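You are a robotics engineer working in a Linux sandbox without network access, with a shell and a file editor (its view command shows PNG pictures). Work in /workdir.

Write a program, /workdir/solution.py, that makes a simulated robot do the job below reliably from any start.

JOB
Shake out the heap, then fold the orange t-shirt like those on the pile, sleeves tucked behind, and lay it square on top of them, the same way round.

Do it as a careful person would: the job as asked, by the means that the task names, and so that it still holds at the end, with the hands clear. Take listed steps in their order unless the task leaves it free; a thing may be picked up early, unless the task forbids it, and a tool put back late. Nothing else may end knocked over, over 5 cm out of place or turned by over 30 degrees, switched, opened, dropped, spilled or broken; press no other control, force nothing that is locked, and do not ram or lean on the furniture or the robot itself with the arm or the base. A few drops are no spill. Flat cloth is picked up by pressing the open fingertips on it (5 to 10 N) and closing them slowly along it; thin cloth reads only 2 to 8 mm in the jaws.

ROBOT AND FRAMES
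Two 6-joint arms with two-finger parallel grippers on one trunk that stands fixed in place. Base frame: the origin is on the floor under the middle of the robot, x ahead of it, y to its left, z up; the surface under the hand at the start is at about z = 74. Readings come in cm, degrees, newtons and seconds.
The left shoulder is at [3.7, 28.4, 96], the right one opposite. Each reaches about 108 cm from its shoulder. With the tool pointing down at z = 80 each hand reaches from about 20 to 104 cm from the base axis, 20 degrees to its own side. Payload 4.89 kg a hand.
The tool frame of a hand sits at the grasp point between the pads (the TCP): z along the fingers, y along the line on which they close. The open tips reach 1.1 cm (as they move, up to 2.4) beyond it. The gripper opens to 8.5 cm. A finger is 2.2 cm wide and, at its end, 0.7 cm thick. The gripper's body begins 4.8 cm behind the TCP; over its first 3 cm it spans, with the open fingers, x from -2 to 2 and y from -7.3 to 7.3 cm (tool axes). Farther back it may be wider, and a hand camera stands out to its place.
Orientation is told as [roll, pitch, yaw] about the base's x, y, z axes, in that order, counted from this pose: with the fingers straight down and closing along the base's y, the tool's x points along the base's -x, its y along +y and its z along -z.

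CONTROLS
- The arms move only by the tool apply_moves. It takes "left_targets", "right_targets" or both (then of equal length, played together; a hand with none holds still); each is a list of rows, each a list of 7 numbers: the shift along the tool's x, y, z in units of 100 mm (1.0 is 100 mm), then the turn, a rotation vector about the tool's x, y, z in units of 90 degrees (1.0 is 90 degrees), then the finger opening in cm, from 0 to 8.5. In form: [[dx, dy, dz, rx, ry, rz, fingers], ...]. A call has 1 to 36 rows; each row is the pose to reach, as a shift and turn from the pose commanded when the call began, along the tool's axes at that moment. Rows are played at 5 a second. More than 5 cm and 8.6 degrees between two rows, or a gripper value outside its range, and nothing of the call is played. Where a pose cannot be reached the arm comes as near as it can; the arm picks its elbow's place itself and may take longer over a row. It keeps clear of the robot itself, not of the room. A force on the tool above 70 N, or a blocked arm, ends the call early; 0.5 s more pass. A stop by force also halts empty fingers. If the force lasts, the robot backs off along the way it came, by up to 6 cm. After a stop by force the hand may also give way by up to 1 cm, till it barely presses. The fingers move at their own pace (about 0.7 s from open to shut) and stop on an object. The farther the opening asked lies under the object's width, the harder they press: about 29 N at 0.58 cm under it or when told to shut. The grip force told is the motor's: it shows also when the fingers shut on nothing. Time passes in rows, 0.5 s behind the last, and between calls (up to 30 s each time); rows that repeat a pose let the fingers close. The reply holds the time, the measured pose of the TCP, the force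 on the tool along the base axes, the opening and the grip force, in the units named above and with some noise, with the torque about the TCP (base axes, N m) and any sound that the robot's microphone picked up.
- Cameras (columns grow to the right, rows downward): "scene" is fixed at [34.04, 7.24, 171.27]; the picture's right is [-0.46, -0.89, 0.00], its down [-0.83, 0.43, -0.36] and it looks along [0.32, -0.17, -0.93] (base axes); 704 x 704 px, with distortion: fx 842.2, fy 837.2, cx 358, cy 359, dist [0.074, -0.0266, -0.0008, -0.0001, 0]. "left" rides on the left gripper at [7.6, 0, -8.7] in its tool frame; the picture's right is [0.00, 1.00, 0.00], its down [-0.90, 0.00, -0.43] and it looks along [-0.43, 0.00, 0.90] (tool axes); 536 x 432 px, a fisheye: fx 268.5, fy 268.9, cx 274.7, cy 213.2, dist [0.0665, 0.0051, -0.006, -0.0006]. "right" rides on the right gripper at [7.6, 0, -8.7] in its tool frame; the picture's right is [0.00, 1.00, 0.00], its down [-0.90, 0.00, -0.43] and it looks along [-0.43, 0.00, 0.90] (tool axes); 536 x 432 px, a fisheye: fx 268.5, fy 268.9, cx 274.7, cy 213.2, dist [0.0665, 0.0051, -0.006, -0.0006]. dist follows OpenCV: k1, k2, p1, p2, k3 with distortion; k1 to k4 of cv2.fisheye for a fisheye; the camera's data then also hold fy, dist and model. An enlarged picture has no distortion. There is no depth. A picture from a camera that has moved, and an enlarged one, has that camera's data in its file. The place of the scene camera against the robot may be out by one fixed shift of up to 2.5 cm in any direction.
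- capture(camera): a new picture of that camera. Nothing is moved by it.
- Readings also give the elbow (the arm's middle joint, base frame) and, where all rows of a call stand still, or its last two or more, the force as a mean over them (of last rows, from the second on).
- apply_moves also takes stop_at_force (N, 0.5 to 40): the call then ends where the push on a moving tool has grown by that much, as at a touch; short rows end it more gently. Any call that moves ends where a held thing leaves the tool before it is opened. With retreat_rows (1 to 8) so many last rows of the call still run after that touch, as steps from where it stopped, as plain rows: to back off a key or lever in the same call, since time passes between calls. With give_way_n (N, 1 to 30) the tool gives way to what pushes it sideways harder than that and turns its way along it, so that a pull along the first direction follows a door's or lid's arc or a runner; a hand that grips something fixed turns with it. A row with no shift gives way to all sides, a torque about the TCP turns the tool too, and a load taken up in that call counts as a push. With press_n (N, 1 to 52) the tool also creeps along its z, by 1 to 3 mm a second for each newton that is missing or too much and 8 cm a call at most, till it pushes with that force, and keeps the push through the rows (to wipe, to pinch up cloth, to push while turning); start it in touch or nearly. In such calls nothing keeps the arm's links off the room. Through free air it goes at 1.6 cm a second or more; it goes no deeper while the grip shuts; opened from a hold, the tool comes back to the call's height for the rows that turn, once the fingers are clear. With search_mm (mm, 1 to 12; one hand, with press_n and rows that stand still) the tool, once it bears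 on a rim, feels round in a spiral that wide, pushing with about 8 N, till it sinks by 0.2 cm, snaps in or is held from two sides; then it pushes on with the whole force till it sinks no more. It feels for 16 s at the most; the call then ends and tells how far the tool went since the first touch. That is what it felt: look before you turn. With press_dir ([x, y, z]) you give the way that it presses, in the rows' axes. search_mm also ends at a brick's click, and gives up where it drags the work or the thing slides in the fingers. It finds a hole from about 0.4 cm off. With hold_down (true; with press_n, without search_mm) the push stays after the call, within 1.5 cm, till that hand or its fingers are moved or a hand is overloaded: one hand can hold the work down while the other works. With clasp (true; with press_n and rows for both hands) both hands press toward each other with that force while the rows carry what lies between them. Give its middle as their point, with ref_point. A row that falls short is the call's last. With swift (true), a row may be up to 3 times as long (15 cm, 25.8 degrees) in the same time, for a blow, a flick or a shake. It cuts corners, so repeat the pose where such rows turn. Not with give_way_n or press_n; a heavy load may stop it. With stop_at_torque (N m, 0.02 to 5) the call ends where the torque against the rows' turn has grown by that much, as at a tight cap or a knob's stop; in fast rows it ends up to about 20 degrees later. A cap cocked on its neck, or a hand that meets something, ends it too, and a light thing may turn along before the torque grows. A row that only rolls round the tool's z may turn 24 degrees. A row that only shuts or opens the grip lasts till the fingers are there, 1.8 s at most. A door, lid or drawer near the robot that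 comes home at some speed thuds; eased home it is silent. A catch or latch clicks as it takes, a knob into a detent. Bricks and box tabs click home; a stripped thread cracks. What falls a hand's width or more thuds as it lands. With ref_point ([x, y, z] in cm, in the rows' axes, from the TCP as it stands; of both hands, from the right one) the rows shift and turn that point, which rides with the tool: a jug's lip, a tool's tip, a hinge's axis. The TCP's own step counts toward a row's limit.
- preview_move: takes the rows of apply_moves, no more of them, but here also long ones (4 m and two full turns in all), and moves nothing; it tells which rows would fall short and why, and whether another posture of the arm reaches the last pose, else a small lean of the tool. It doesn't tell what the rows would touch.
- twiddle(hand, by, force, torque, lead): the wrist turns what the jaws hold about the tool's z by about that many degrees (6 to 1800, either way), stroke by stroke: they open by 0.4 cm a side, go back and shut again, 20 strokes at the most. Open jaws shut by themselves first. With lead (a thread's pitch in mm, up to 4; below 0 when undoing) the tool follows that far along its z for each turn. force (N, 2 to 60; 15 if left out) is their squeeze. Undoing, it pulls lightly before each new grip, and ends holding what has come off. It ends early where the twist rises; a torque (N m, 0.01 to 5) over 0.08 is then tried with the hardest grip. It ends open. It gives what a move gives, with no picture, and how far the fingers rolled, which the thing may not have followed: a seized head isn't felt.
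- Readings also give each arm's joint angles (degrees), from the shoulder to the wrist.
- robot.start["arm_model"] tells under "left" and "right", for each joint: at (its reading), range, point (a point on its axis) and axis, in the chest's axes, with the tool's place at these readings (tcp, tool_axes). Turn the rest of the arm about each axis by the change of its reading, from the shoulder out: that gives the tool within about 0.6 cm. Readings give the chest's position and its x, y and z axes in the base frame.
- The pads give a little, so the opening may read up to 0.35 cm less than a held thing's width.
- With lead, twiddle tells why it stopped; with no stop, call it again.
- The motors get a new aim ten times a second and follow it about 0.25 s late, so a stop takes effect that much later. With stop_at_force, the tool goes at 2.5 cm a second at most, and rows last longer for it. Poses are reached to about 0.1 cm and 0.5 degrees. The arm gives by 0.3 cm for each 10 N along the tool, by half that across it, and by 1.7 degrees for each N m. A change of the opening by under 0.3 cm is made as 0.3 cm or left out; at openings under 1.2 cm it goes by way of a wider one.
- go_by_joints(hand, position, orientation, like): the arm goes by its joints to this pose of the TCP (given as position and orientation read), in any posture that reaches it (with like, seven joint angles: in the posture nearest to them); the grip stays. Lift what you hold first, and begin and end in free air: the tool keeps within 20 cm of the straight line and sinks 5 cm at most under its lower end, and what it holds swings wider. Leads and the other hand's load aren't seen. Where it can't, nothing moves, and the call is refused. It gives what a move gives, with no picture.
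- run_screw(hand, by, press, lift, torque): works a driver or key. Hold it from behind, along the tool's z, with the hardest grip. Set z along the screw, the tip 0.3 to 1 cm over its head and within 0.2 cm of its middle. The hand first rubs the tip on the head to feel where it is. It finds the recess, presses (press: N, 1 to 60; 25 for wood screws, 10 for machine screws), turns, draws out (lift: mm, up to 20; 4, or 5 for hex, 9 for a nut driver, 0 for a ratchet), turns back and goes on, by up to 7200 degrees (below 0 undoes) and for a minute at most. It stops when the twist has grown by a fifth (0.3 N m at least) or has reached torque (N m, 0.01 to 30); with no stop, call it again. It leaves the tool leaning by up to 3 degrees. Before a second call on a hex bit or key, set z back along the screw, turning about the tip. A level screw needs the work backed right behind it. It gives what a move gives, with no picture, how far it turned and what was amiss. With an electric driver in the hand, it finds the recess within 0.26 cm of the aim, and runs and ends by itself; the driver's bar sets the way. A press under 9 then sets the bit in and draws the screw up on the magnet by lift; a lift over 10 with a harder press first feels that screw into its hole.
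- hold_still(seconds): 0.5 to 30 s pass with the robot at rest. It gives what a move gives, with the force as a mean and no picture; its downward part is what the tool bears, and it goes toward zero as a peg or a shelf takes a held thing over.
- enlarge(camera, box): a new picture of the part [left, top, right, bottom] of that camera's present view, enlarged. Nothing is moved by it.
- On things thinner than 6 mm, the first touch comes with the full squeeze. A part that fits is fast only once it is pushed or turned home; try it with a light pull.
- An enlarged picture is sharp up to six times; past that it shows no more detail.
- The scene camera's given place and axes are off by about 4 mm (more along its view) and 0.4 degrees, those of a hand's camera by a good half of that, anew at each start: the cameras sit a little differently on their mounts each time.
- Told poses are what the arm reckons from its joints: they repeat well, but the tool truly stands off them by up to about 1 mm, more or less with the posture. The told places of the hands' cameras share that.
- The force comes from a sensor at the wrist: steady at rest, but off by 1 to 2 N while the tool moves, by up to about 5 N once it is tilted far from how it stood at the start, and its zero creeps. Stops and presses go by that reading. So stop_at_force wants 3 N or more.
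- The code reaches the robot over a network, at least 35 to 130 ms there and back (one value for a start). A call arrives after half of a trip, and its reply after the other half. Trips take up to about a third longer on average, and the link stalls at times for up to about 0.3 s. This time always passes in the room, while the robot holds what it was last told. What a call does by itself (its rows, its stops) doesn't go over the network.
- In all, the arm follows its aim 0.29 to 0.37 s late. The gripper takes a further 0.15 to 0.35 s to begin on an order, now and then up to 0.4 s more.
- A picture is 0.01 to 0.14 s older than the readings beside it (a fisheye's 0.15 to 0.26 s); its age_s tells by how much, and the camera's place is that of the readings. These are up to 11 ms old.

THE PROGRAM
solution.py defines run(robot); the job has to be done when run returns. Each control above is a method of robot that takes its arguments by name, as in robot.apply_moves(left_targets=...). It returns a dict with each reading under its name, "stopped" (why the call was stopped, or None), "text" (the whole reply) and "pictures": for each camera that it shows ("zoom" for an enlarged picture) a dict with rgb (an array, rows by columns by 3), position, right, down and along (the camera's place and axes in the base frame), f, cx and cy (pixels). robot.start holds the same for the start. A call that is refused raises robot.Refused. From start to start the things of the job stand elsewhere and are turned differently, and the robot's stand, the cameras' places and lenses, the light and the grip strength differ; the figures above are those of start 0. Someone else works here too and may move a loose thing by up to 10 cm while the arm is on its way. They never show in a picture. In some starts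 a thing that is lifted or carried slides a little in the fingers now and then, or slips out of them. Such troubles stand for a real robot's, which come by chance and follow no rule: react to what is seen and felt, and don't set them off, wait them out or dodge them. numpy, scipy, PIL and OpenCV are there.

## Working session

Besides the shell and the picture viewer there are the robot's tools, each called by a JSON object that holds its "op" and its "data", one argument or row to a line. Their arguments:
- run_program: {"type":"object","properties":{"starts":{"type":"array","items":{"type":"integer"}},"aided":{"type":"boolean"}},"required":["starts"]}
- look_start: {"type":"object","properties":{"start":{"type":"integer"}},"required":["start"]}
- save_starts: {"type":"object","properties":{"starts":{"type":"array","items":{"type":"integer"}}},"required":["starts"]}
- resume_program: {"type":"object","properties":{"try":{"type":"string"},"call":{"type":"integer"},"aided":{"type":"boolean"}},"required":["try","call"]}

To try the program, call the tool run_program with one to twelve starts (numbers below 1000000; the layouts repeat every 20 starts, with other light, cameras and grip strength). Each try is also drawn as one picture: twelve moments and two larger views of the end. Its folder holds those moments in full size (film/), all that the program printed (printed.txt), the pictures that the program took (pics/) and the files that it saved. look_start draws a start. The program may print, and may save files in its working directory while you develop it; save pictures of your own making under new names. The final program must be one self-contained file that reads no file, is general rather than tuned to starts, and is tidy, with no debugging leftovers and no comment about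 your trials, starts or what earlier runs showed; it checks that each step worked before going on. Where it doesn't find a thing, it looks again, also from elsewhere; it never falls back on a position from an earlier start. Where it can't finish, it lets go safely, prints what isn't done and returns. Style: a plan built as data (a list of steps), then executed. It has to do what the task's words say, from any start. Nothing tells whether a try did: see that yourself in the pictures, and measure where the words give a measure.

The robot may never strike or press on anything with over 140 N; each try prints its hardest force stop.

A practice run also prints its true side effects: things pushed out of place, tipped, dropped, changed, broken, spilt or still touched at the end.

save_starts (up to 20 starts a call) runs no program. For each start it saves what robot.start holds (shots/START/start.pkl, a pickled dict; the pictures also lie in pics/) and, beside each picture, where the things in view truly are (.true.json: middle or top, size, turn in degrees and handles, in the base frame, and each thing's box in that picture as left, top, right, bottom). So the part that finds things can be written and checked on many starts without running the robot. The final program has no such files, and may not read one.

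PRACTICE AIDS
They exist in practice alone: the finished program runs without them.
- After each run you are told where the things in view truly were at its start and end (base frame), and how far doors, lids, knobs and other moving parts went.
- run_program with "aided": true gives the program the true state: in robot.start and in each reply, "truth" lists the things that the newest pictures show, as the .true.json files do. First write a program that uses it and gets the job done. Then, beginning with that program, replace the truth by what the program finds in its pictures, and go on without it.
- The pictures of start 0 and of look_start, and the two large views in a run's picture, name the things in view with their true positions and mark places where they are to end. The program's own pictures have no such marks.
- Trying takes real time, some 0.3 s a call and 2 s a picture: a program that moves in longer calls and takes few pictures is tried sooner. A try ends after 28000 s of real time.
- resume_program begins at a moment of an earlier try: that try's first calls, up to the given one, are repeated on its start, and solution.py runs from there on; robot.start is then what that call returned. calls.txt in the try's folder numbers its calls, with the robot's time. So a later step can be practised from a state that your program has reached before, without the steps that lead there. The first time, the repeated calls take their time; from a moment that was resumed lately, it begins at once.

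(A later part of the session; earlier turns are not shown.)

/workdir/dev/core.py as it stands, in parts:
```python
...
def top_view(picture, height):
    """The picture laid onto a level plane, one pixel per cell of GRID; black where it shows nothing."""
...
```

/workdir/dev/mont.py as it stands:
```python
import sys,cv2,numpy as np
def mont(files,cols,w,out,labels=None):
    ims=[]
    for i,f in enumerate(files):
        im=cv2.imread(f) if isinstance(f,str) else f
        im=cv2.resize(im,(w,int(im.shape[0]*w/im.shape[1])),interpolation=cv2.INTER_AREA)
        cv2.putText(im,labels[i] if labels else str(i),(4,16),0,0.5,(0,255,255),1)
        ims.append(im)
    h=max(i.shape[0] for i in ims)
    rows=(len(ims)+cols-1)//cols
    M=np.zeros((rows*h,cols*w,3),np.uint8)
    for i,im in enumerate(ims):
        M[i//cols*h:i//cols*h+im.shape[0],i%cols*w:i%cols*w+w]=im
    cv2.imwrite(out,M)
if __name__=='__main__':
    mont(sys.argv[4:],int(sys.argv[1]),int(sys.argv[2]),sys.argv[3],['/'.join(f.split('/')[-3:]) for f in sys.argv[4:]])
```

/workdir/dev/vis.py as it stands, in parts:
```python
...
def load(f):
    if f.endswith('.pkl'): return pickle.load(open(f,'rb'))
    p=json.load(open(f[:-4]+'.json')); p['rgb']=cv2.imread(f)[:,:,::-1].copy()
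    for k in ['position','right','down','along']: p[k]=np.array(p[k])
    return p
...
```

```bash
cd /workdir; cat dev/fake.py; echo -------; cat dev/kin.py; echo ------; cat /tmp/w/t.py; echo ------; cat /tmp/w/show.py; echo -----; cat /tmp/w/zoom.py; cat /tmp/w/last.sh; ls /tmp/w; sed -n '/^def run/,$p' dev/e5.py
```

```text
"""Kinematic stand-in for the robot, to catch crashes and check clearances before a real try."""
import numpy as np, pickle, json, sys
from scipy.spatial.transform import Rotation as Rot
sys.path.insert(0,'/workdir/dev')
from kin import K, DOWN
def segdist(a,b,c,d):
    s=np.linspace(0,1,12)[:,None]; A=a+s*(b-a); B=c+s*(d-c)
    return np.linalg.norm(A[:,None]-B[None],axis=-1).min()
def caps(h,q):
    p,R,P,A=K[h].fk(q); n=(P[1]-P[0])/np.linalg.norm(P[1]-P[0]); W=p-24.2*R[:,2]
    e=P[2]+n*13.1
    return [('sh',P[0],P[1]+2*n,6.5),('upper',P[1],e,5.5),('elb',P[2],e+2*n,6.2),('fore',P[2],P[3],4.7),('w1',P[3],P[4],4.2),('w2',P[4]+(P[4]-W)*.2,W,4.2),('w3',W-2*R[:,2],p-8*R[:,2],4.2),
      ('body',p+R@[0,-5,-5.5],p+R@[0,5,-5.5],2.3),('fing',p-4*R[:,2],p+1*R[:,2],1.4),('cam',p+R@[4,0,-10],p+R@[8,0,-10],2.5)]
class Fake:
    class Refused(Exception): pass
    def __init__(s,i,wall=None):
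        s.start=pickle.load(open(f'/workdir/shots/{i}/start.pkl','rb'))
        s.start['truth']=sum([json.load(open(f'/workdir/shots/{i}/pics/000_{c}.true.json'))['things'] for c in ['scene','left','right']],[])
        hc=next(t for t in s.start['truth'] if t['name']=='orange t-shirt')['centre']
        s.near=17+5*round((hc[0]-54)/5); s.wall=-62-5*round((-8-hc[1])/5)
        s.st=dict(s.start); s.q={h:np.radians(s.start[h+'_joint angles'])[[0,1,3,4,5,6]] for h in K}
    def apply_moves(s,left_targets=None,right_targets=None,swift=False,**kw):
        T={h:t for h,t in [('left',left_targets),('right',right_targets)] if t}
        n=len(next(iter(T.values()))); assert 1<=n<=36 and all(len(t)==n for t in T.values())
        p0={h:np.array(s.st[h+'_position']) for h in K}; R0={h:Rot.from_euler('xyz',s.st[h+'_orientation'],degrees=True).as_matrix()@DOWN for h in K}
        s.st=dict(s.st); notes={}
        def note(k,v,txt):
            if k not in notes or v>notes[k][0]: notes[k]=(v,txt)
        if 'stop_at_force' in kw: n=max(1,n//3)
        for i in range(n):
            for h,t in T.items():
                r=np.array(t[i]); pr=np.array(t[i-1]) if i else np.zeros(7); m=3 if swift else 1
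                assert np.linalg.norm(r[:3]-pr[:3])<=0.5*m and 0<=r[6]<=8.5,(r,pr)
                assert np.degrees((Rot.from_rotvec(r[3:6]*np.pi/2)*Rot.from_rotvec(pr[3:6]*np.pi/2).inv()).magnitude())<=8.6*m
                p=p0[h]+R0[h]@r[:3]*10; R=R0[h]@Rot.from_rotvec(r[3:6]*np.pi/2).as_matrix()
                s.q[h],e,_=K[h].ik(p,R,s.q[h])
                if e>0.01: note('ik'+h,e,f'IK {h} row {i} {p.round()} err {e*30:.1f} q {np.degrees(s.q[h]).round()}')
                s.st[h+'_position']=p.tolist(); s.st[h+'_orientation']=Rot.from_matrix(R@DOWN).as_euler('xyz',degrees=True).tolist(); s.st[h+'_opening']=max(r[6],0.4)
            C={h:caps(h,s.q[h]) for h in K}
            for a in C['left']:
                for b in C['right']:
                    d=segdist(a[1],a[2],b[1],b[2])-a[3]-b[3]
                    if d<2: note('self',-d,f'ARMS row {i} {a[0]}-{b[0]} {d:.1f}')
            for h in K:
                for a in C[h][2:]:
                    d=min(min(a[1][1],a[2][1])-s.wall,s.near+80-max(a[1][0],a[2][0]))-a[3]
                    if d<1: note('wall',-d,f'WALL row {i} {h} {a[0]} {d:.1f}')
        s.st['clock']+=0.2*n+0.7; s.st['text']='\n'.join('!! '+v[1] for v in notes.values()); s.st['stopped']=None
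        return s.st
    def capture(s,camera): return dict(s.st,pictures=s.start['pictures'])
    def enlarge(s,camera,box): return dict(s.st,pictures={'zoom':s.start['pictures'][camera]})
    def hold_still(s,seconds): return s.st
-------
import numpy as np, pickle
from scipy.spatial.transform import Rotation as Rot
DOWN = np.diag([-1.0, 1.0, -1.0])
def ori(roll=0, pitch=0, yaw=0):
    return Rot.from_euler("xyz", [roll, pitch, yaw], degrees=True).as_matrix() @ DOWN
S=pickle.load(open('/workdir/shots/0/start.pkl','rb'))
class Kin:
    def __init__(s,h):
        m=S['arm_model'][h]; k=[0,1,3,4,5,6]
        s.q0=np.radians(m['at'])[k]; s.P=np.array(m['point'])[k]+[0,0,96]; s.A=np.array(m['axis'])[k]; s.tcp=np.array(m['tcp'])+[0,0,96]; s.R=np.array(m['tool_axes']).T; s.rng=np.radians(m['range'])[k]
    def fk(s,q):
        R=np.eye(3); t=np.zeros(3); P=[];A=[]
        Rs=Rot.from_rotvec(s.A*(q-s.q0)[:,None]).as_matrix()
        for i in range(6):
            P.append(R@s.P[i]+t); A.append(R@s.A[i])
            t=t+R@(s.P[i]-Rs[i]@s.P[i]); R=R@Rs[i]
        return R@s.tcp+t,R@s.R,np.array(P),np.array(A)
    def ik(s,p,R,q=None):
        q=s.q0.copy() if q is None else q.copy()
        for it in range(80):
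            p1,R1,P,A=s.fk(q)
            e=np.r_[(np.array(p)-p1)/30,Rot.from_matrix(R@R1.T).as_rotvec()]
            if np.linalg.norm(e)<1e-3: break
            J=np.r_[np.cross(A,p1-P).T/30,A.T]
            d=J.T@np.linalg.solve(J@J.T+1e-3*np.eye(6),e)
            q=np.clip(q+d*min(1,0.2/np.abs(d).max()),s.rng[:,0],s.rng[:,1])
        return q,np.linalg.norm(e),P
K={h:Kin(h) for h in ['left','right']}
def show(h,p,R):
    q,e,P=K[h].ik(p,R); print(h,p,'err %.3f'%e,np.degrees(q).round(0),P[2:].round(0).tolist())
if __name__=='__main__':
    print(K['right'].fk(np.radians([-26.5, -2.4, 75.7, 63.3, 68.4, -67.7])))
    show('left',(55,15,160),ori(0,-80,-30))
    show('left',(50,15,175),ori(0,-90,-30))
    show('left',(50,15,180),ori(0,-110,-30))
    show('right',(50,10,170),ori(0,-90,50))
    show('right',(50,10,175),ori(0,-110,50))
    show('right',(45,-35,120),ori(0,-100,60))
    show('right',(45,-30,120),ori(0,-100,70))
------
import sys,os; sys.path[:0]=['/workdir','/workdir/dev']; os.chdir('/tmp/w')
import solution as S, numpy as np, cv2
from fake import Fake
st=int(sys.argv[1])
old=S.Job.look
def look(self,name,z=0):
    N0=getattr(self,"N",0); old(self,name); r=self.room
    def put(o,a,L=65,W=30):
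        half=np.array([(0,0),(7.2,-1.7),(8.5,.2),(14,2.6),(20.5,5.6),(28,10),(28.7,28),(23.4,27),(23.4,65)]); half=np.minimum(half,(W,L)); T=np.r_[half,half[::-1]*[-1,1]]
        v=S.toward(a); u=np.array([-v[1],v[0]]); f=lambda p:o+np.array(p)@np.array([u,v])
        m=np.zeros(S.GRID.shape[:2],np.uint8); cv2.fillPoly(m,[((f(T)-S.GRID[0,0])/S.CELL)[:,::-1].astype(np.int32)],1); self.P=S.GRID[m>0]; self.fine=m>0
        self.C=f([(23.4,65),(-23.4,65),(-33,14),(33,14)]); self.N=np.array(o,float)
    y0=max(r.right+33,0)
    if name=='start': put((r.near+10,r.middle[1]),0)
    if name=='hem': put((min(r.near+5,29)+63,y0),180)
    if name=='half': put((73,y0),180,36)
    if name=='tuck': put(N0,180,65 if self.variant else 36,14.3)
S.Job.look=look
F=Fake(st); F.start['clock']={0:123.7,4:125,8:122.2}[st]
S.run(F)
------
import sys, glob, pickle, os
sys.path.insert(0,'/workdir/dev')
import numpy as np, cv2
from core import *
from mont import mont
def disp(view):
    return np.ascontiguousarray(view[::-1, ::-1, ::-1])
def tv(f, cam='left'):
    d=pickle.load(open(f,'rb'))
    v=top_view(d['pics'][cam],74.4)
    if 'zoom' in d['pics']:
        z=top_view(d['pics']['zoom'],74.4); m=z.sum(-1)>0; v[m]=z[m]
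    return v,d
if __name__=='__main__':
    pats=sys.argv[4:]
    fs=[]
    for p in pats: fs+=sorted(glob.glob(p))
    ims=[];labs=[]
    for f in fs:
        v,d=tv(f)
        ims.append(disp(v[20:420,160:620])); labs.append(f.split('/')[-2].split('_')[1]+' '+os.path.basename(f)[4:-4])
    mont(ims,int(sys.argv[1]),int(sys.argv[2]),sys.argv[3],labs)
-----
import sys, glob, pickle, os
sys.path.insert(0,'/workdir/dev')
import numpy as np, cv2
from core import *
from mont import mont
def fine(pic, c, half, z=74.6, res=0.1, grid=True):
    hx,hy=half if hasattr(half,'__len__') else (half,half)
    xs=np.arange(c[0]+hx,c[0]-hx,-res); ys=np.arange(c[1]+hy,c[1]-hy,-res)
    G=np.stack(np.meshgrid(xs,ys,indexing='ij'),-1)
    px=project(pic,np.dstack([G,np.full(G.shape[:2],z)])).astype(np.float32)
    im=cv2.remap(pic['rgb'],px[...,0],px[...,1],cv2.INTER_CUBIC)[...,::-1].copy()
    im=np.clip(im*1.35,0,255).astype(np.uint8)
    if grid:
        for x in range(0,120,5):
            r=int((xs[0]-x)/res)
            if 0<=r<len(xs):
                cv2.line(im,(0,r),(8,r),(255,255,255),1)
                if x%10==0: cv2.putText(im,str(x),(10,r+4),0,0.4,(255,255,255),1)
        for y in range(-90,80,5):
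            q=int((ys[0]-y)/res)
            if 0<=q<len(ys):
                cv2.line(im,(q,len(xs)-8),(q,len(xs)),(255,255,255),1)
                if y%10==0: cv2.putText(im,str(y),(q-10,len(xs)-11),0,0.4,(255,255,255),1)
    return im
def centre(pic,z=74.6):
    h,w=pic['rgb'].shape[:2]
    d=np.array(pic['along'])+(w/2-pic['cx'])/pic['f']*np.array(pic['right'])+(h/2-pic['cy'])/pic['f']*np.array(pic['down'])
    p=np.array(pic['position']); return (p+d*(z-p[2])/d[2])[:2]
if __name__=='__main__':
    fs=[]
    for p in sys.argv[5:]: fs+=sorted(glob.glob(p))
    ims=[];labs=[]
    for f in fs:
        d=pickle.load(open(f,'rb')); pic=d['pics']['zoom']
        z=79 if ('final' in f or 'pile' in f) and '005' not in f and 'table' not in f else 75.2; ims.append(fine(pic,centre(pic,z)+[3,0],eval(sys.argv[3]),z)); labs.append(f.split('/')[-2]+' '+os.path.basename(f)[4:-4])
    mont(ims,int(sys.argv[1]),int(sys.argv[2]),sys.argv[4],labs)
cd /workdir; r=$(ls -d runs/* | tail -1); date
python3 /tmp/w/zoom.py 1 560 '(28,28)' /tmp/w/z.png "$r/look*final*"
python3 dev/mont.py 4 490 /tmp/w/a.png $(ls $r/pics/*scene.png | tail -3) /tmp/w/z.png
grep -E 'truth|press_n|fit|fold|reach|MISS|name' $r/printed.txt | cut -c1-420
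a.png
b.png
full.py
last.sh
look01_final.pkl
look01_heap.pkl
look01_start.pkl
look01_tablefinal.pkl
look02_drag.pkl
look02_hem.pkl
look03_drag.pkl
look03_half.pkl
look03_tuck.pkl
look04_diag.pkl
look04_tuck.pkl
look05_final.pkl
look05_side.pkl
look05_sleeves.pkl
look05_tuck.pkl
look06_final.pkl
look06_hem.pkl
look06_side.pkl
look07_sidefold.pkl
look07_sleevefold.pkl
look08_sidefold.pkl
look08_sleevefold.pkl
look09_final.pkl
look09_hemfold.pkl
look10_final.pkl
p.py
r.py
show.py
t.py
tmpl.py
z.png
zoom.py
def run(robot):
    j = Job(robot); room, arms = j.room, j.arms; top = room.top
    a, w, roll = PAR['a'], PAR['w'], PAR['roll']
    g = {h: held(h, (35 + PAR['inset'], PAR['mid'] + a * SIDE[h], top + 1.0), 0, 0, roll[h], w) for h in HANDS}
    arms.move({h: [g[h].moved((0, 0, 9)), g[h].moved((0, 0, 2)), g[h]] for h in HANDS})
    ws = [w, *np.linspace(w, 0, 6)[1:], 0, 0]
    arms.play({h: [g[h].moved((0, 0.08 * (-1) ** i, -0.2), o) for i, o in enumerate(ws)] for h in g}, press_n=7)
    c, ang = np.array(j.pile[:2]), j.pile[2]; f, l = toward(ang), toward(ang + 90)
    a0 = a + 0.2; a += PAR['spread']
    arms.move({h: [held(h, (50, PAR['mid'] + a * SIDE[h], 93), 0, PAR['pitch'][0] / 2, roll[h]), held(h, (62, PAR['mid'] + a * SIDE[h], 115), 0, PAR['pitch'][0], roll[h])] for h in HANDS}, step=4)
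    robot.capture(camera='scene'); robot.capture(camera='left')
    A = {h: held(h, at(c + PAR['start'] * f + a * SIDE[h] * l, 78 + PAR['hang']), ang, PAR['pitch'][0], roll[h] + SIDE[h] * PAR['toe']) for h in HANDS}
    B = {h: held(h, at(c + (-18.6 + PAR['end']) * f + a0 * SIDE[h] * l, 78 + PAR['endz']), ang, PAR['pitch'][1], roll[h]) for h in HANDS}
    arms.move({h: [A[h].moved(at(5 * l, 2)), A[h].moved(at(2 * l, 2)), A[h].moved((0, 0, 2))] for h in HANDS}, step=3.5)
    robot.capture(camera='scene'); robot.capture(camera='left')
    M = {h: Pose(0.55 * A[h].tip + 0.45 * B[h].tip + at(0.45 * (a - a0) * SIDE[h] * l, 0), A[h].axes, 0) for h in HANDS}
    arms.move({h: [A[h], M[h], B[h]] + release(B[h], -0.3 * f, 5)[:3] + [B[h].moved(at(-1.0 * f + 2.5 * l, 5), 5), B[h].moved(at(3 * f + 5 * l, 12), 5)] for h in HANDS}, step=3.0)
    arms.yaw = {h: -90 * SIDE[h] for h in HANDS}
    final_look(j, c)
```

```bash
cd /workdir; ls runs/005_start0 runs/006_start0 runs/007_start8 runs/008_start0 runs/012_start0; cat shots/0/pics/*scene*.true.json | head -150; cat dev/vis.py
```

```text
runs/005_start0:
calls.txt
film
film.png
look01_heap.pkl
look02_drag.pkl
look03_drag.pkl
look04_diag.pkl
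look05_hem.pkl
look06_hem.pkl
look07_sleevefold.pkl
look08_sleevefold.pkl
look09_hemfold.pkl
look10_final.pkl
pics
printed.txt
solution.py

runs/006_start0:
calls.txt
film
film.png
look01_start.pkl
look02_hem.pkl
look03_half.pkl
look04_tuck.pkl
look05_tuck.pkl
look06_final.pkl
pics
printed.txt
solution.py

runs/007_start8:
calls.txt
film
film.png
look01_start.pkl
look02_hem.pkl
look03_tuck.pkl
look04_tuck.pkl
look05_final.pkl
pics
printed.txt
solution.py

runs/008_start0:
calls.txt
film
film.png
look01_final.pkl
pics
printed.txt
solution.py

runs/012_start0:
calls.txt
film
film.png
look01_tablefinal.pkl
pics
printed.txt
solution.py
{"time_s": 0.0, "things": [{"name": "orange t-shirt", "centre": [58.2, -6.7, 78.4], "corners": [[49.1, 0.4, 74.3], [51.6, -21.2, 74.7], [69.1, -13.9, 75.0], [64.5, 0.8, 80.1]], "top_z": 88.4, "own_corners": [[48.8, -7.5, 74.4], [59.2, -4.9, 74.2], [50.2, -19.3, 75.2], [51.3, -0.8, 74.1]], "lies_open": 0.12, "neck": [69.1, -9.9, 74.5], "box": [277, 342, 501, 542]}, {"name": "folded orange t-shirt", "centre": [50.4, -45.7, 76.9], "size": [28.6, 37.2, 2.0], "yaw": -88.0, "tilt": 0, "foot_top_z": [76.0, 77.9], "box": [525, 205, 719, 529]}, {"name": "folded orange t-shirt", "centre": [52.0, -45.1, 74.9], "size": [28.6, 37.2, 2.0], "yaw": -90.0, "tilt": 0, "foot_top_z": [73.6, 76.2], "box": [517, 217, 684, 528]}, {"name": "white shirt tub", "centre": [88.6, -44.2, 78.2], "size": [29.0, 22.0, 8.4], "yaw": -90.0, "tilt": 0, "foot_top_z": [74.0, 82.4], "box": [376, -2, 657, 233]}]}import numpy as np, cv2, pickle, json
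def load(f):
    if f.endswith('.pkl'): return pickle.load(open(f,'rb'))
    p=json.load(open(f[:-4]+'.json')); p['rgb']=cv2.imread(f)[:,:,::-1].copy()
    for k in ['position','right','down','along']: p[k]=np.array(p[k])
    return p
def project(p, P):
    d=np.asarray(P,float)-p['position']
    x,y,z=d@p['right'],d@p['down'],d@p['along']
    m=p.get('model')
    if m=='fisheye':
        r=np.hypot(x,y)+1e-9; t=np.arctan2(r,z); k=p['dist']
        td=t*(1+k[0]*t**2+k[1]*t**4+k[2]*t**6+k[3]*t**8); td=np.where(t<1.3,td,9)
        u,v=x/r*td,y/r*td
    else:
        z=np.maximum(z,1e-3); u,v=x/z,y/z
        if m:
            k=p['dist']; r2=np.minimum(u*u+v*v,1); s=1+k[0]*r2+k[1]*r2**2+k[4]*r2**3
            u,v=u*s+2*k[2]*u*v+k[3]*(r2+2*u*u), v*s+k[2]*(r2+2*v*v)+2*k[3]*u*v
    return np.stack([p['f']*u+p['cx'],p.get('fy',p['f'])*v+p['cy']],-1)
def ortho(p,z=74,xr=(5,115),yr=(-85,95),s=5):
    X,Y=np.meshgrid(np.arange(xr[1],xr[0],-1/s),np.arange(yr[1],yr[0],-1/s),indexing='ij')
    uv=project(p,np.stack([X,Y,0*X+z],-1)).astype(np.float32)
    return cv2.remap(p['rgb'],uv[...,0],uv[...,1],cv2.INTER_LINEAR)
def grid(im,xr=(5,115),yr=(-85,95),s=5):
    im=np.ascontiguousarray(im[:,:,::-1])
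    for x in range(-100,200,10):
        for y in range(-100,200,10):
            cv2.circle(im,(int((yr[1]-y)*s),int((xr[1]-x)*s)),1,(0,255,255),-1)
        cv2.putText(im,str(x),(0,int((xr[1]-x)*s)+4),0,.35,(0,255,255))
        cv2.putText(im,str(x),(int((yr[1]-x)*s)-8,10),0,.35,(0,255,255))
    return im
```

```bash
cd /workdir; python3 /tmp/w/show.py 6 330 /tmp/w/a.png "runs/005_start*/look04*" "runs/005_start*/look05*"; python3 /tmp/w/zoom.py 3 640 '(42,40)' /tmp/w/b.png "runs/006_start0/look0[1-5]*" "runs/007_start8/look02*"
```

```text
(no output)
```

View /tmp/w/a.png

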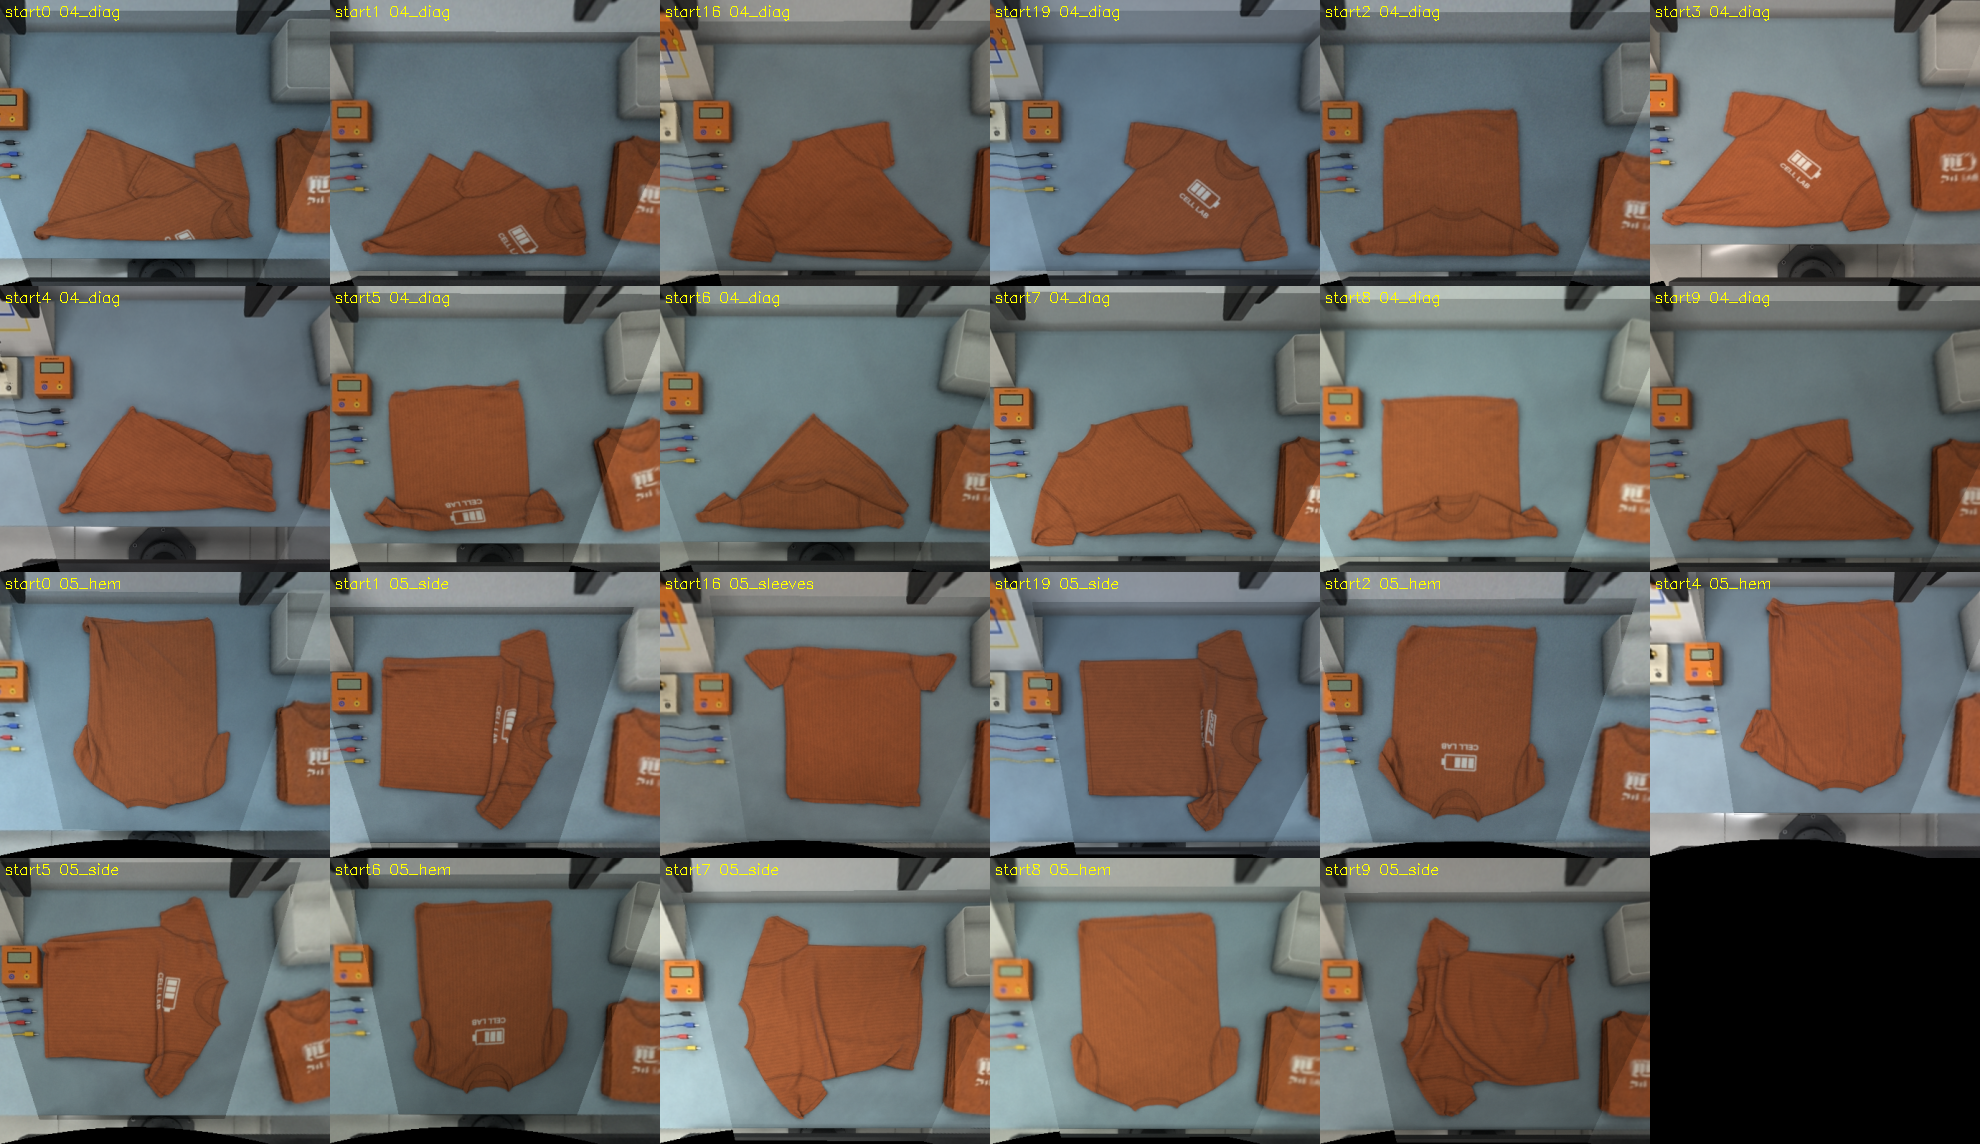

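View /tmp/w/b.png

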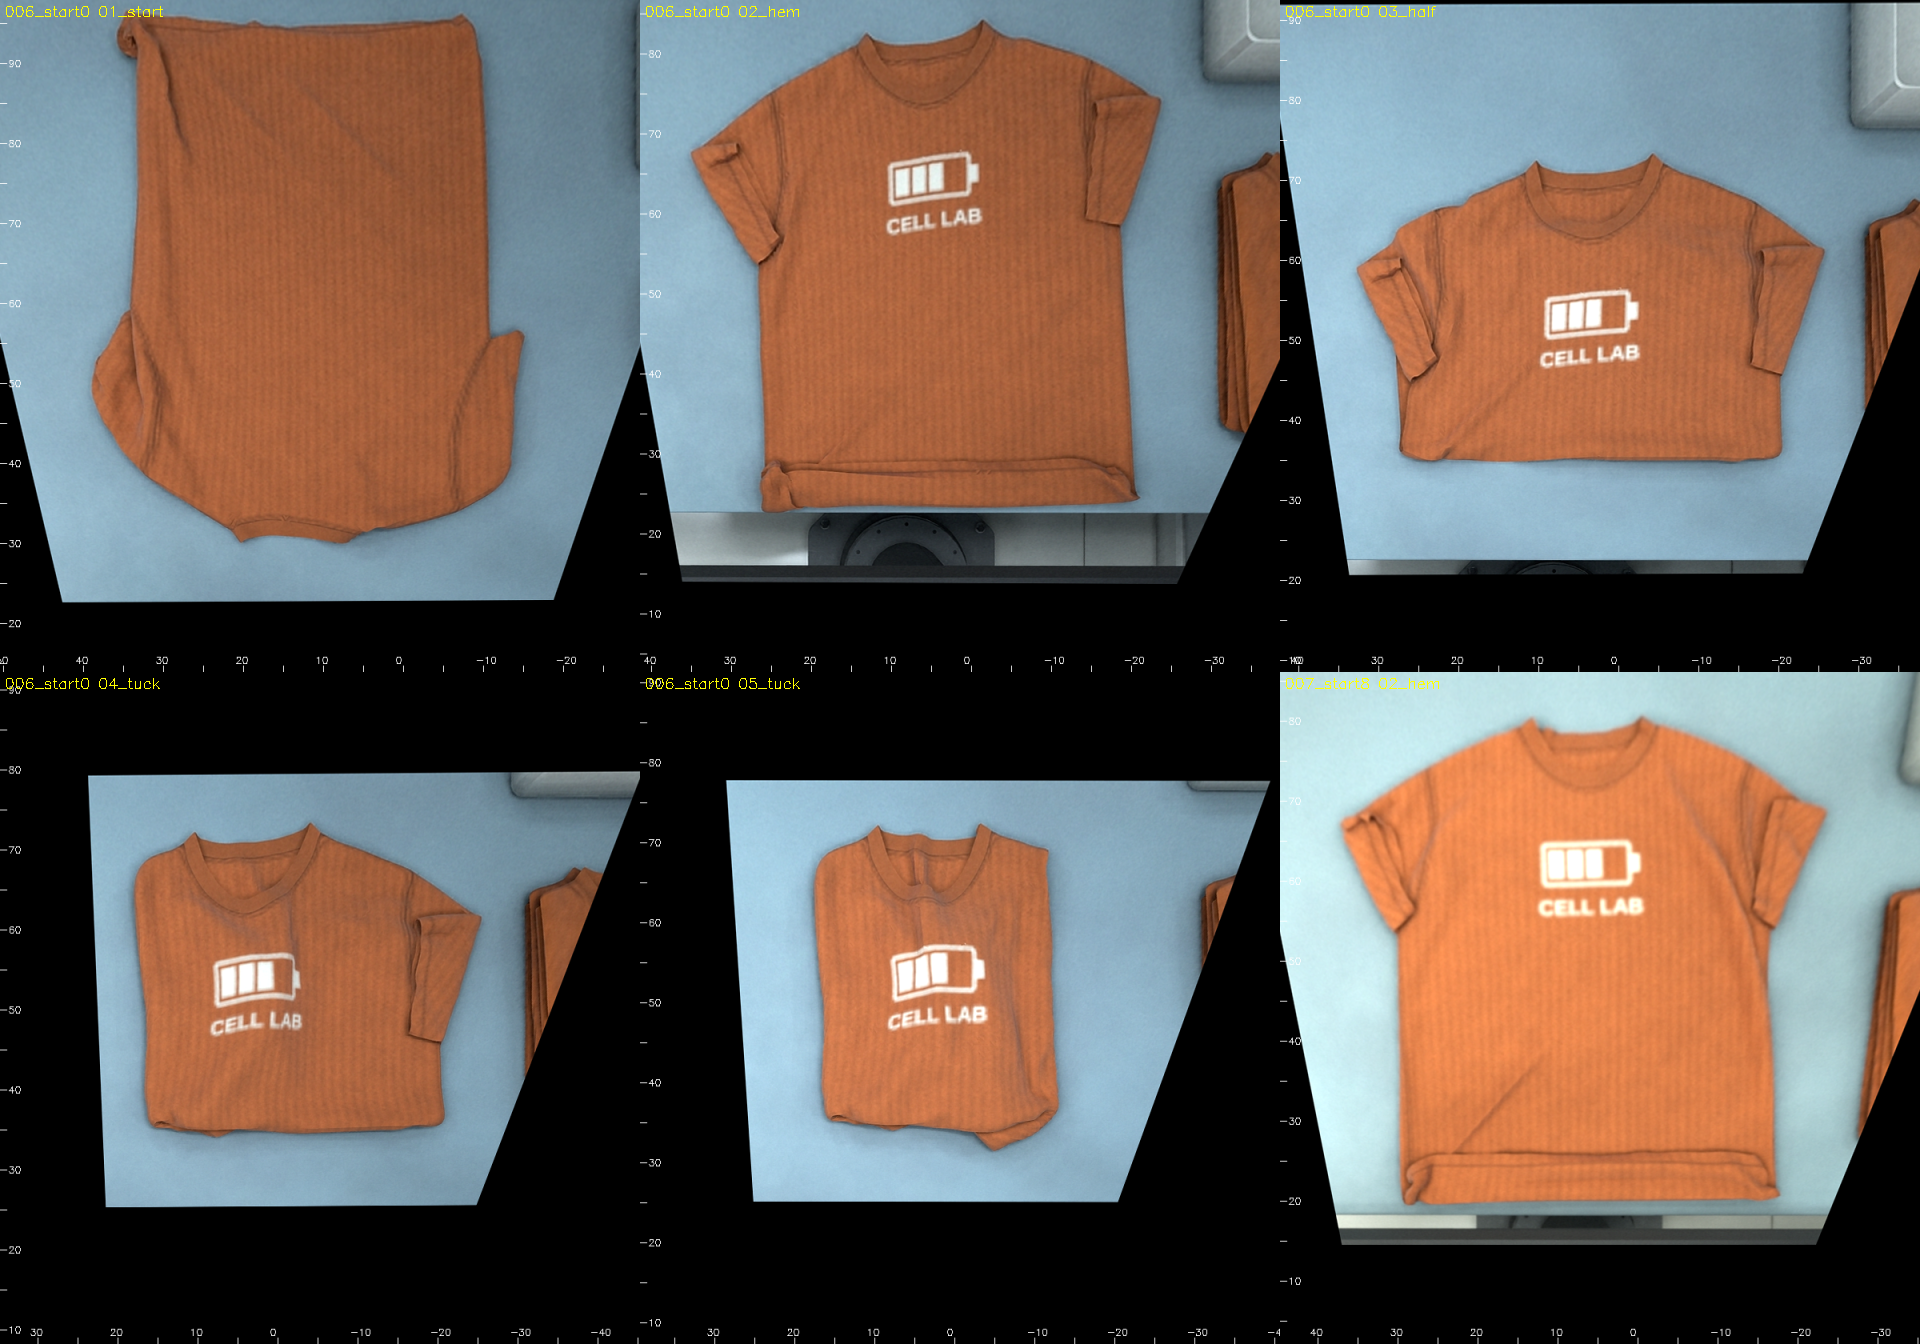

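```bash
cd /workdir; grep -h "reach" runs/*/printed.txt | cut -c1-700 | head; python3 - <<'E'
import json,pickle,numpy as np
S=pickle.load(open('shots/0/start.pkl','rb'))
print(S['arm_model']['left'])
print(S.keys()); print({k:(v if k!='rgb' else v.shape) for k,v in S['pictures']['left'].items()})
for i in range(20):
    T=sum([json.load(open(f'shots/{i}/pics/000_{c}.true.json'))['things'] for c in ['scene','left','right']],[])
    hc=next(t for t in T if t['name']=='orange t-shirt')['centre']
    P={round(t['centre'][2]):t for t in T if t['name'].startswith('folded')}
    tub=next((t['centre'] for t in T if 'tub' in t['name']),None)
    near=17+5*round((hc[0]-54)/5); wall=-62-5*round((-8-hc[1])/5)
    p=P[77]; a=np.radians(p['yaw']+90); f=np.array([np.cos(a),np.sin(a)]); l=np.array([-f[1],f[0]]); c=np.array(p['centre'][:2])
    d=lambda s,w:np.linalg.norm(np.r_[c+s*f+w*l,110]-[6,42,96])
    print(i,near,wall,c,round(p['yaw']+90),'low',(np.array(P[75]['centre'][:2])-c).round(1) if 75 in P else None, round(P[75]['yaw']+90) if 75 in P else None,'tub',tub,'reach %.1f %.1f'%(d(14,5.5),d(13,9)), sorted(P))
E
```

```text
   #39 rows 27 t 100.1 +6.8 real 5 L [37.6, 58.2, 81.6] [0, 0, 163] o4.99 F[0.1, 0.8, 0.4] R [78.4, 32.9, 82.8] [-9, -40, 93] o5.04 F[-0.7, 0.0, 0.7]   right hand out of reach, approached as far as the arm can: row 25 (row 25: joint 3 at its end (1 is at the shoulder); short by 1.8 cm and 8.0 degrees)
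   #6 rows 15 t 236.0 +4.5 real 29 L [65.5, -32.2, 116.9] [0, 38, 92] o0.77 F[0.6, -2.4, 0.0] R [66.2, -53.0, 117.1] [0, 31, 92] o0.70 F[0.0, 0.5, 0.7]   left hand out of reach, approached as far as the arm can: row 14 (row 14: joint 3 at its end (1 is at the shoulder); short by 1.1 cm and 0.0 degrees)
   #6 rows 14 t 236.4 +4.3 real 38 L [64.9, -35.2, 115.7] [15, -33, -96] o0.77 F[-0.2, -2.7, -0.2] R [65.4, -47.6, 116.2] [-13, 24, 86] o0.70 F[0.6, -0.5, 0.4]   left hand out of reach, approached as far as the arm can: row 13 (row 13: joint 3 at its end (1 is at the shoulder); short by 1.1 cm and 0.0 degrees)
   #9 rows 25 t 237.6 +1.2 real 9 L [65.0, -35.5, 115.5] [15, -33, -96] o0.77 F[-0.2, -2.2, 0.1] R [65.4, -48.7, 115.2] [-13, 24, 87] o0.70 F[1.2, -0.4, 1.9]   left hand out of reach, approached as far as the arm can: row 1 (row 1: joint 3 at its end (1 is at the shoulder); short by 1.5 cm and 0.0 degrees)
{'at': [9.48, -0.05, 0.0, 94.85, 94.75, 90.03, 9.55], 'range': [[-170.0, 170.0], [-95.0, 112.0], [0.0, 0.0], [2.0, 164.0], [-66.0, 273.0], [-170.0, 170.0], [-175.0, 175.0]], 'point': [[6.0, 42.0, 0.0], [3.73, 28.39, 0.0], [3.73, 28.39, 0.0], [5.85, 41.32, 42.5], [44.37, 34.88, 39.22], [42.28, 22.35, 39.22], [52.14, 20.71, 29.21]], 'axis': [[0.0, 0.0, -1.0], [0.1647, 0.9863, 0.0], [0.0, 0.0, 0.0], [0.1647, 0.9863, 0.0], [-0.1647, -0.9863, 0.0], [0.9863, -0.1647, -0.0009], [0.0008, -0.0006, 1.0]], 'slides': [False, False, False, False, False, False, False], 'tcp': [52.13, 20.72, 15.01], 'tool_axes': [[-1.0, -0.0011, 0.0008], [-0.0011, 1.0, 0.0006], [-0.0008, 0.0006, -1.0]]}
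dict_keys(['stopped', 'text', 'clock', 'left_position', 'left_orientation', 'left_wrist_force', 'left_moment', 'left_opening', 'left_gripper_force', 'left_joint angles', 'left_elbow', 'right_position', 'right_orientation', 'right_wrist_force', 'right_moment', 'right_opening', 'right_gripper_force', 'right_joint angles', 'right_elbow', 'chest position', 'chest axes', 'pictures', 'arm_model'])
{'position': array([ 44.59,  20.82, 119.73]), 'right': array([-2.2e-03,  1.0e+00,  8.0e-04]), 'down': array([0.9034, 0.0017, 0.4287]), 'along': array([ 0.4287,  0.0017, -0.9034]), 'f': 268.5, 'cx': 274.7, 'cy': 213.2, 'fy': 268.9, 'dist': array([ 0.0665,  0.0051, -0.006 , -0.0006]), 'model': 'fisheye', 'age_s': 0.245, 'rgb': (432, 536, 3)}
0 22 -62 [ 50.4 -45.7] 2 low [1.6 0.6] 0 tub [88.6, -44.2, 78.2] reach 101.3 97.9 [75, 77]
1 17 -67 [ 46.  -46.1] -5 low [ 1.7 -0.3] -8 tub [81.9, -49.8, 78.2] reach 100.9 97.6 [75, 77]
2 17 -67 [ 40.8 -44.2] -5 low [ 1.7 -0.3] -8 tub [80.3, -47.9, 78.2] reach 96.6 93.2 [75, 77]
3 27 -62 [ 57.7 -40.3] 3 low [1.5 0.7] 0 tub None reach 101.3 98.0 [75, 77]
4 27 -77 [ 51.7 -54.5] -3 low [ 1.7 -0.2] -6 tub None reach 110.5 107.1 [75, 77]
5 22 -67 [ 47.6 -44.6] 15 low [1.2 1.1] 12 tub [87.6, -46.5, 78.2] reach 95.5 91.9 [75, 77]
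6 22 -67 [ 45.6 -45. ] -2 low [1.7 0.1] -5 tub None reach 99.1 95.7 [75, 77]
7 17 -67 [ 41.3 -49.3] -3 low [1.7 0. ] -5 tub [79.2, -49.5, 78.2] reach 100.7 97.3 [75, 77]
8 17 -72 [ 42.  -43.7] -5 low [ 1.6 -0.3] -7 tub [81.4, -49.0, 78.2] reach 96.8 93.4 [75, 77]
9 17 -67 [ 41.1 -46.8] 0 low [1.7 0.4] -3 tub [80.8, -49.4, 78.2] reach 97.7 94.2 [75, 77]
10 17 -62 [ 44.  -40.5] 3 low [1.5 0.7] 0 tub [82.0, -44.0, 78.2] reach 93.2 89.7 [75, 77]
11 22 -67 [ 44.7 -44.8] 2 low [1.8 0.5] -1 tub [86.6, -49.7, 78.2] reach 97.4 93.9 [75, 77]
12 22 -72 [ 45.6 -52. ] -8 low [1.6 0. ] -11 tub None reach 106.4 103.1 [75, 77]
13 17 -62 [ 41.2 -43.3] 1 low [1.7 0.5] -1 tub [82.9, -43.9, 78.2] reach 94.5 91.1 [75, 77]
14 17 -62 [ 41.9 -42.1] 2 low [1.7 0.6] -1 tub [84.0, -41.6, 78.2] reach 93.6 90.2 [75, 77]
15 22 -67 [ 49.3 -45.6] -3 low [ 1.7 -0.1] -6 tub [88.3, -47.9, 78.2] reach 101.8 98.5 [75, 77]
16 17 -77 [ 44.2 -58.3] -4 low [ 1.6 -0.1] -6 tub None reach 110.2 106.7 [75, 77]
17 22 -62 [ 53.4 -43.4] -1 low [1.7 0.2] -3 tub None reach 102.0 98.7 [75, 77]
18 27 -77 [ 53.3 -51.6] -9 low [1.5 0.1] -12 tub None reach 110.5 107.3 [75, 77]
19 17 -77 [ 43.8 -59.8] 2 low [1.6 0.6] 0 tub [83.6, -57.9, 78.2] reach 109.7 106.2 [75, 77]
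```

```bash
cd /workdir; cat > /tmp/w/sv.py <<'E'
import sys,glob,pickle; sys.path.insert(0,'/workdir/dev')
from core import *
from mont import mont
ims=[];labs=[]
for f in sorted(glob.glob('runs/005_start*/look01*'))[:10]:
    d=pickle.load(open(f,'rb'))
    for c in ['left','right']:
        ims.append(np.ascontiguousarray(top_view(d['pics'][c],74)[::-1,::-1,::-1])); labs.append(f.split('/')[1]+c)
mont(ims,4,490,'/tmp/w/a.png',labs)
E
python3 /tmp/w/sv.py
```

```text
(no output)
```

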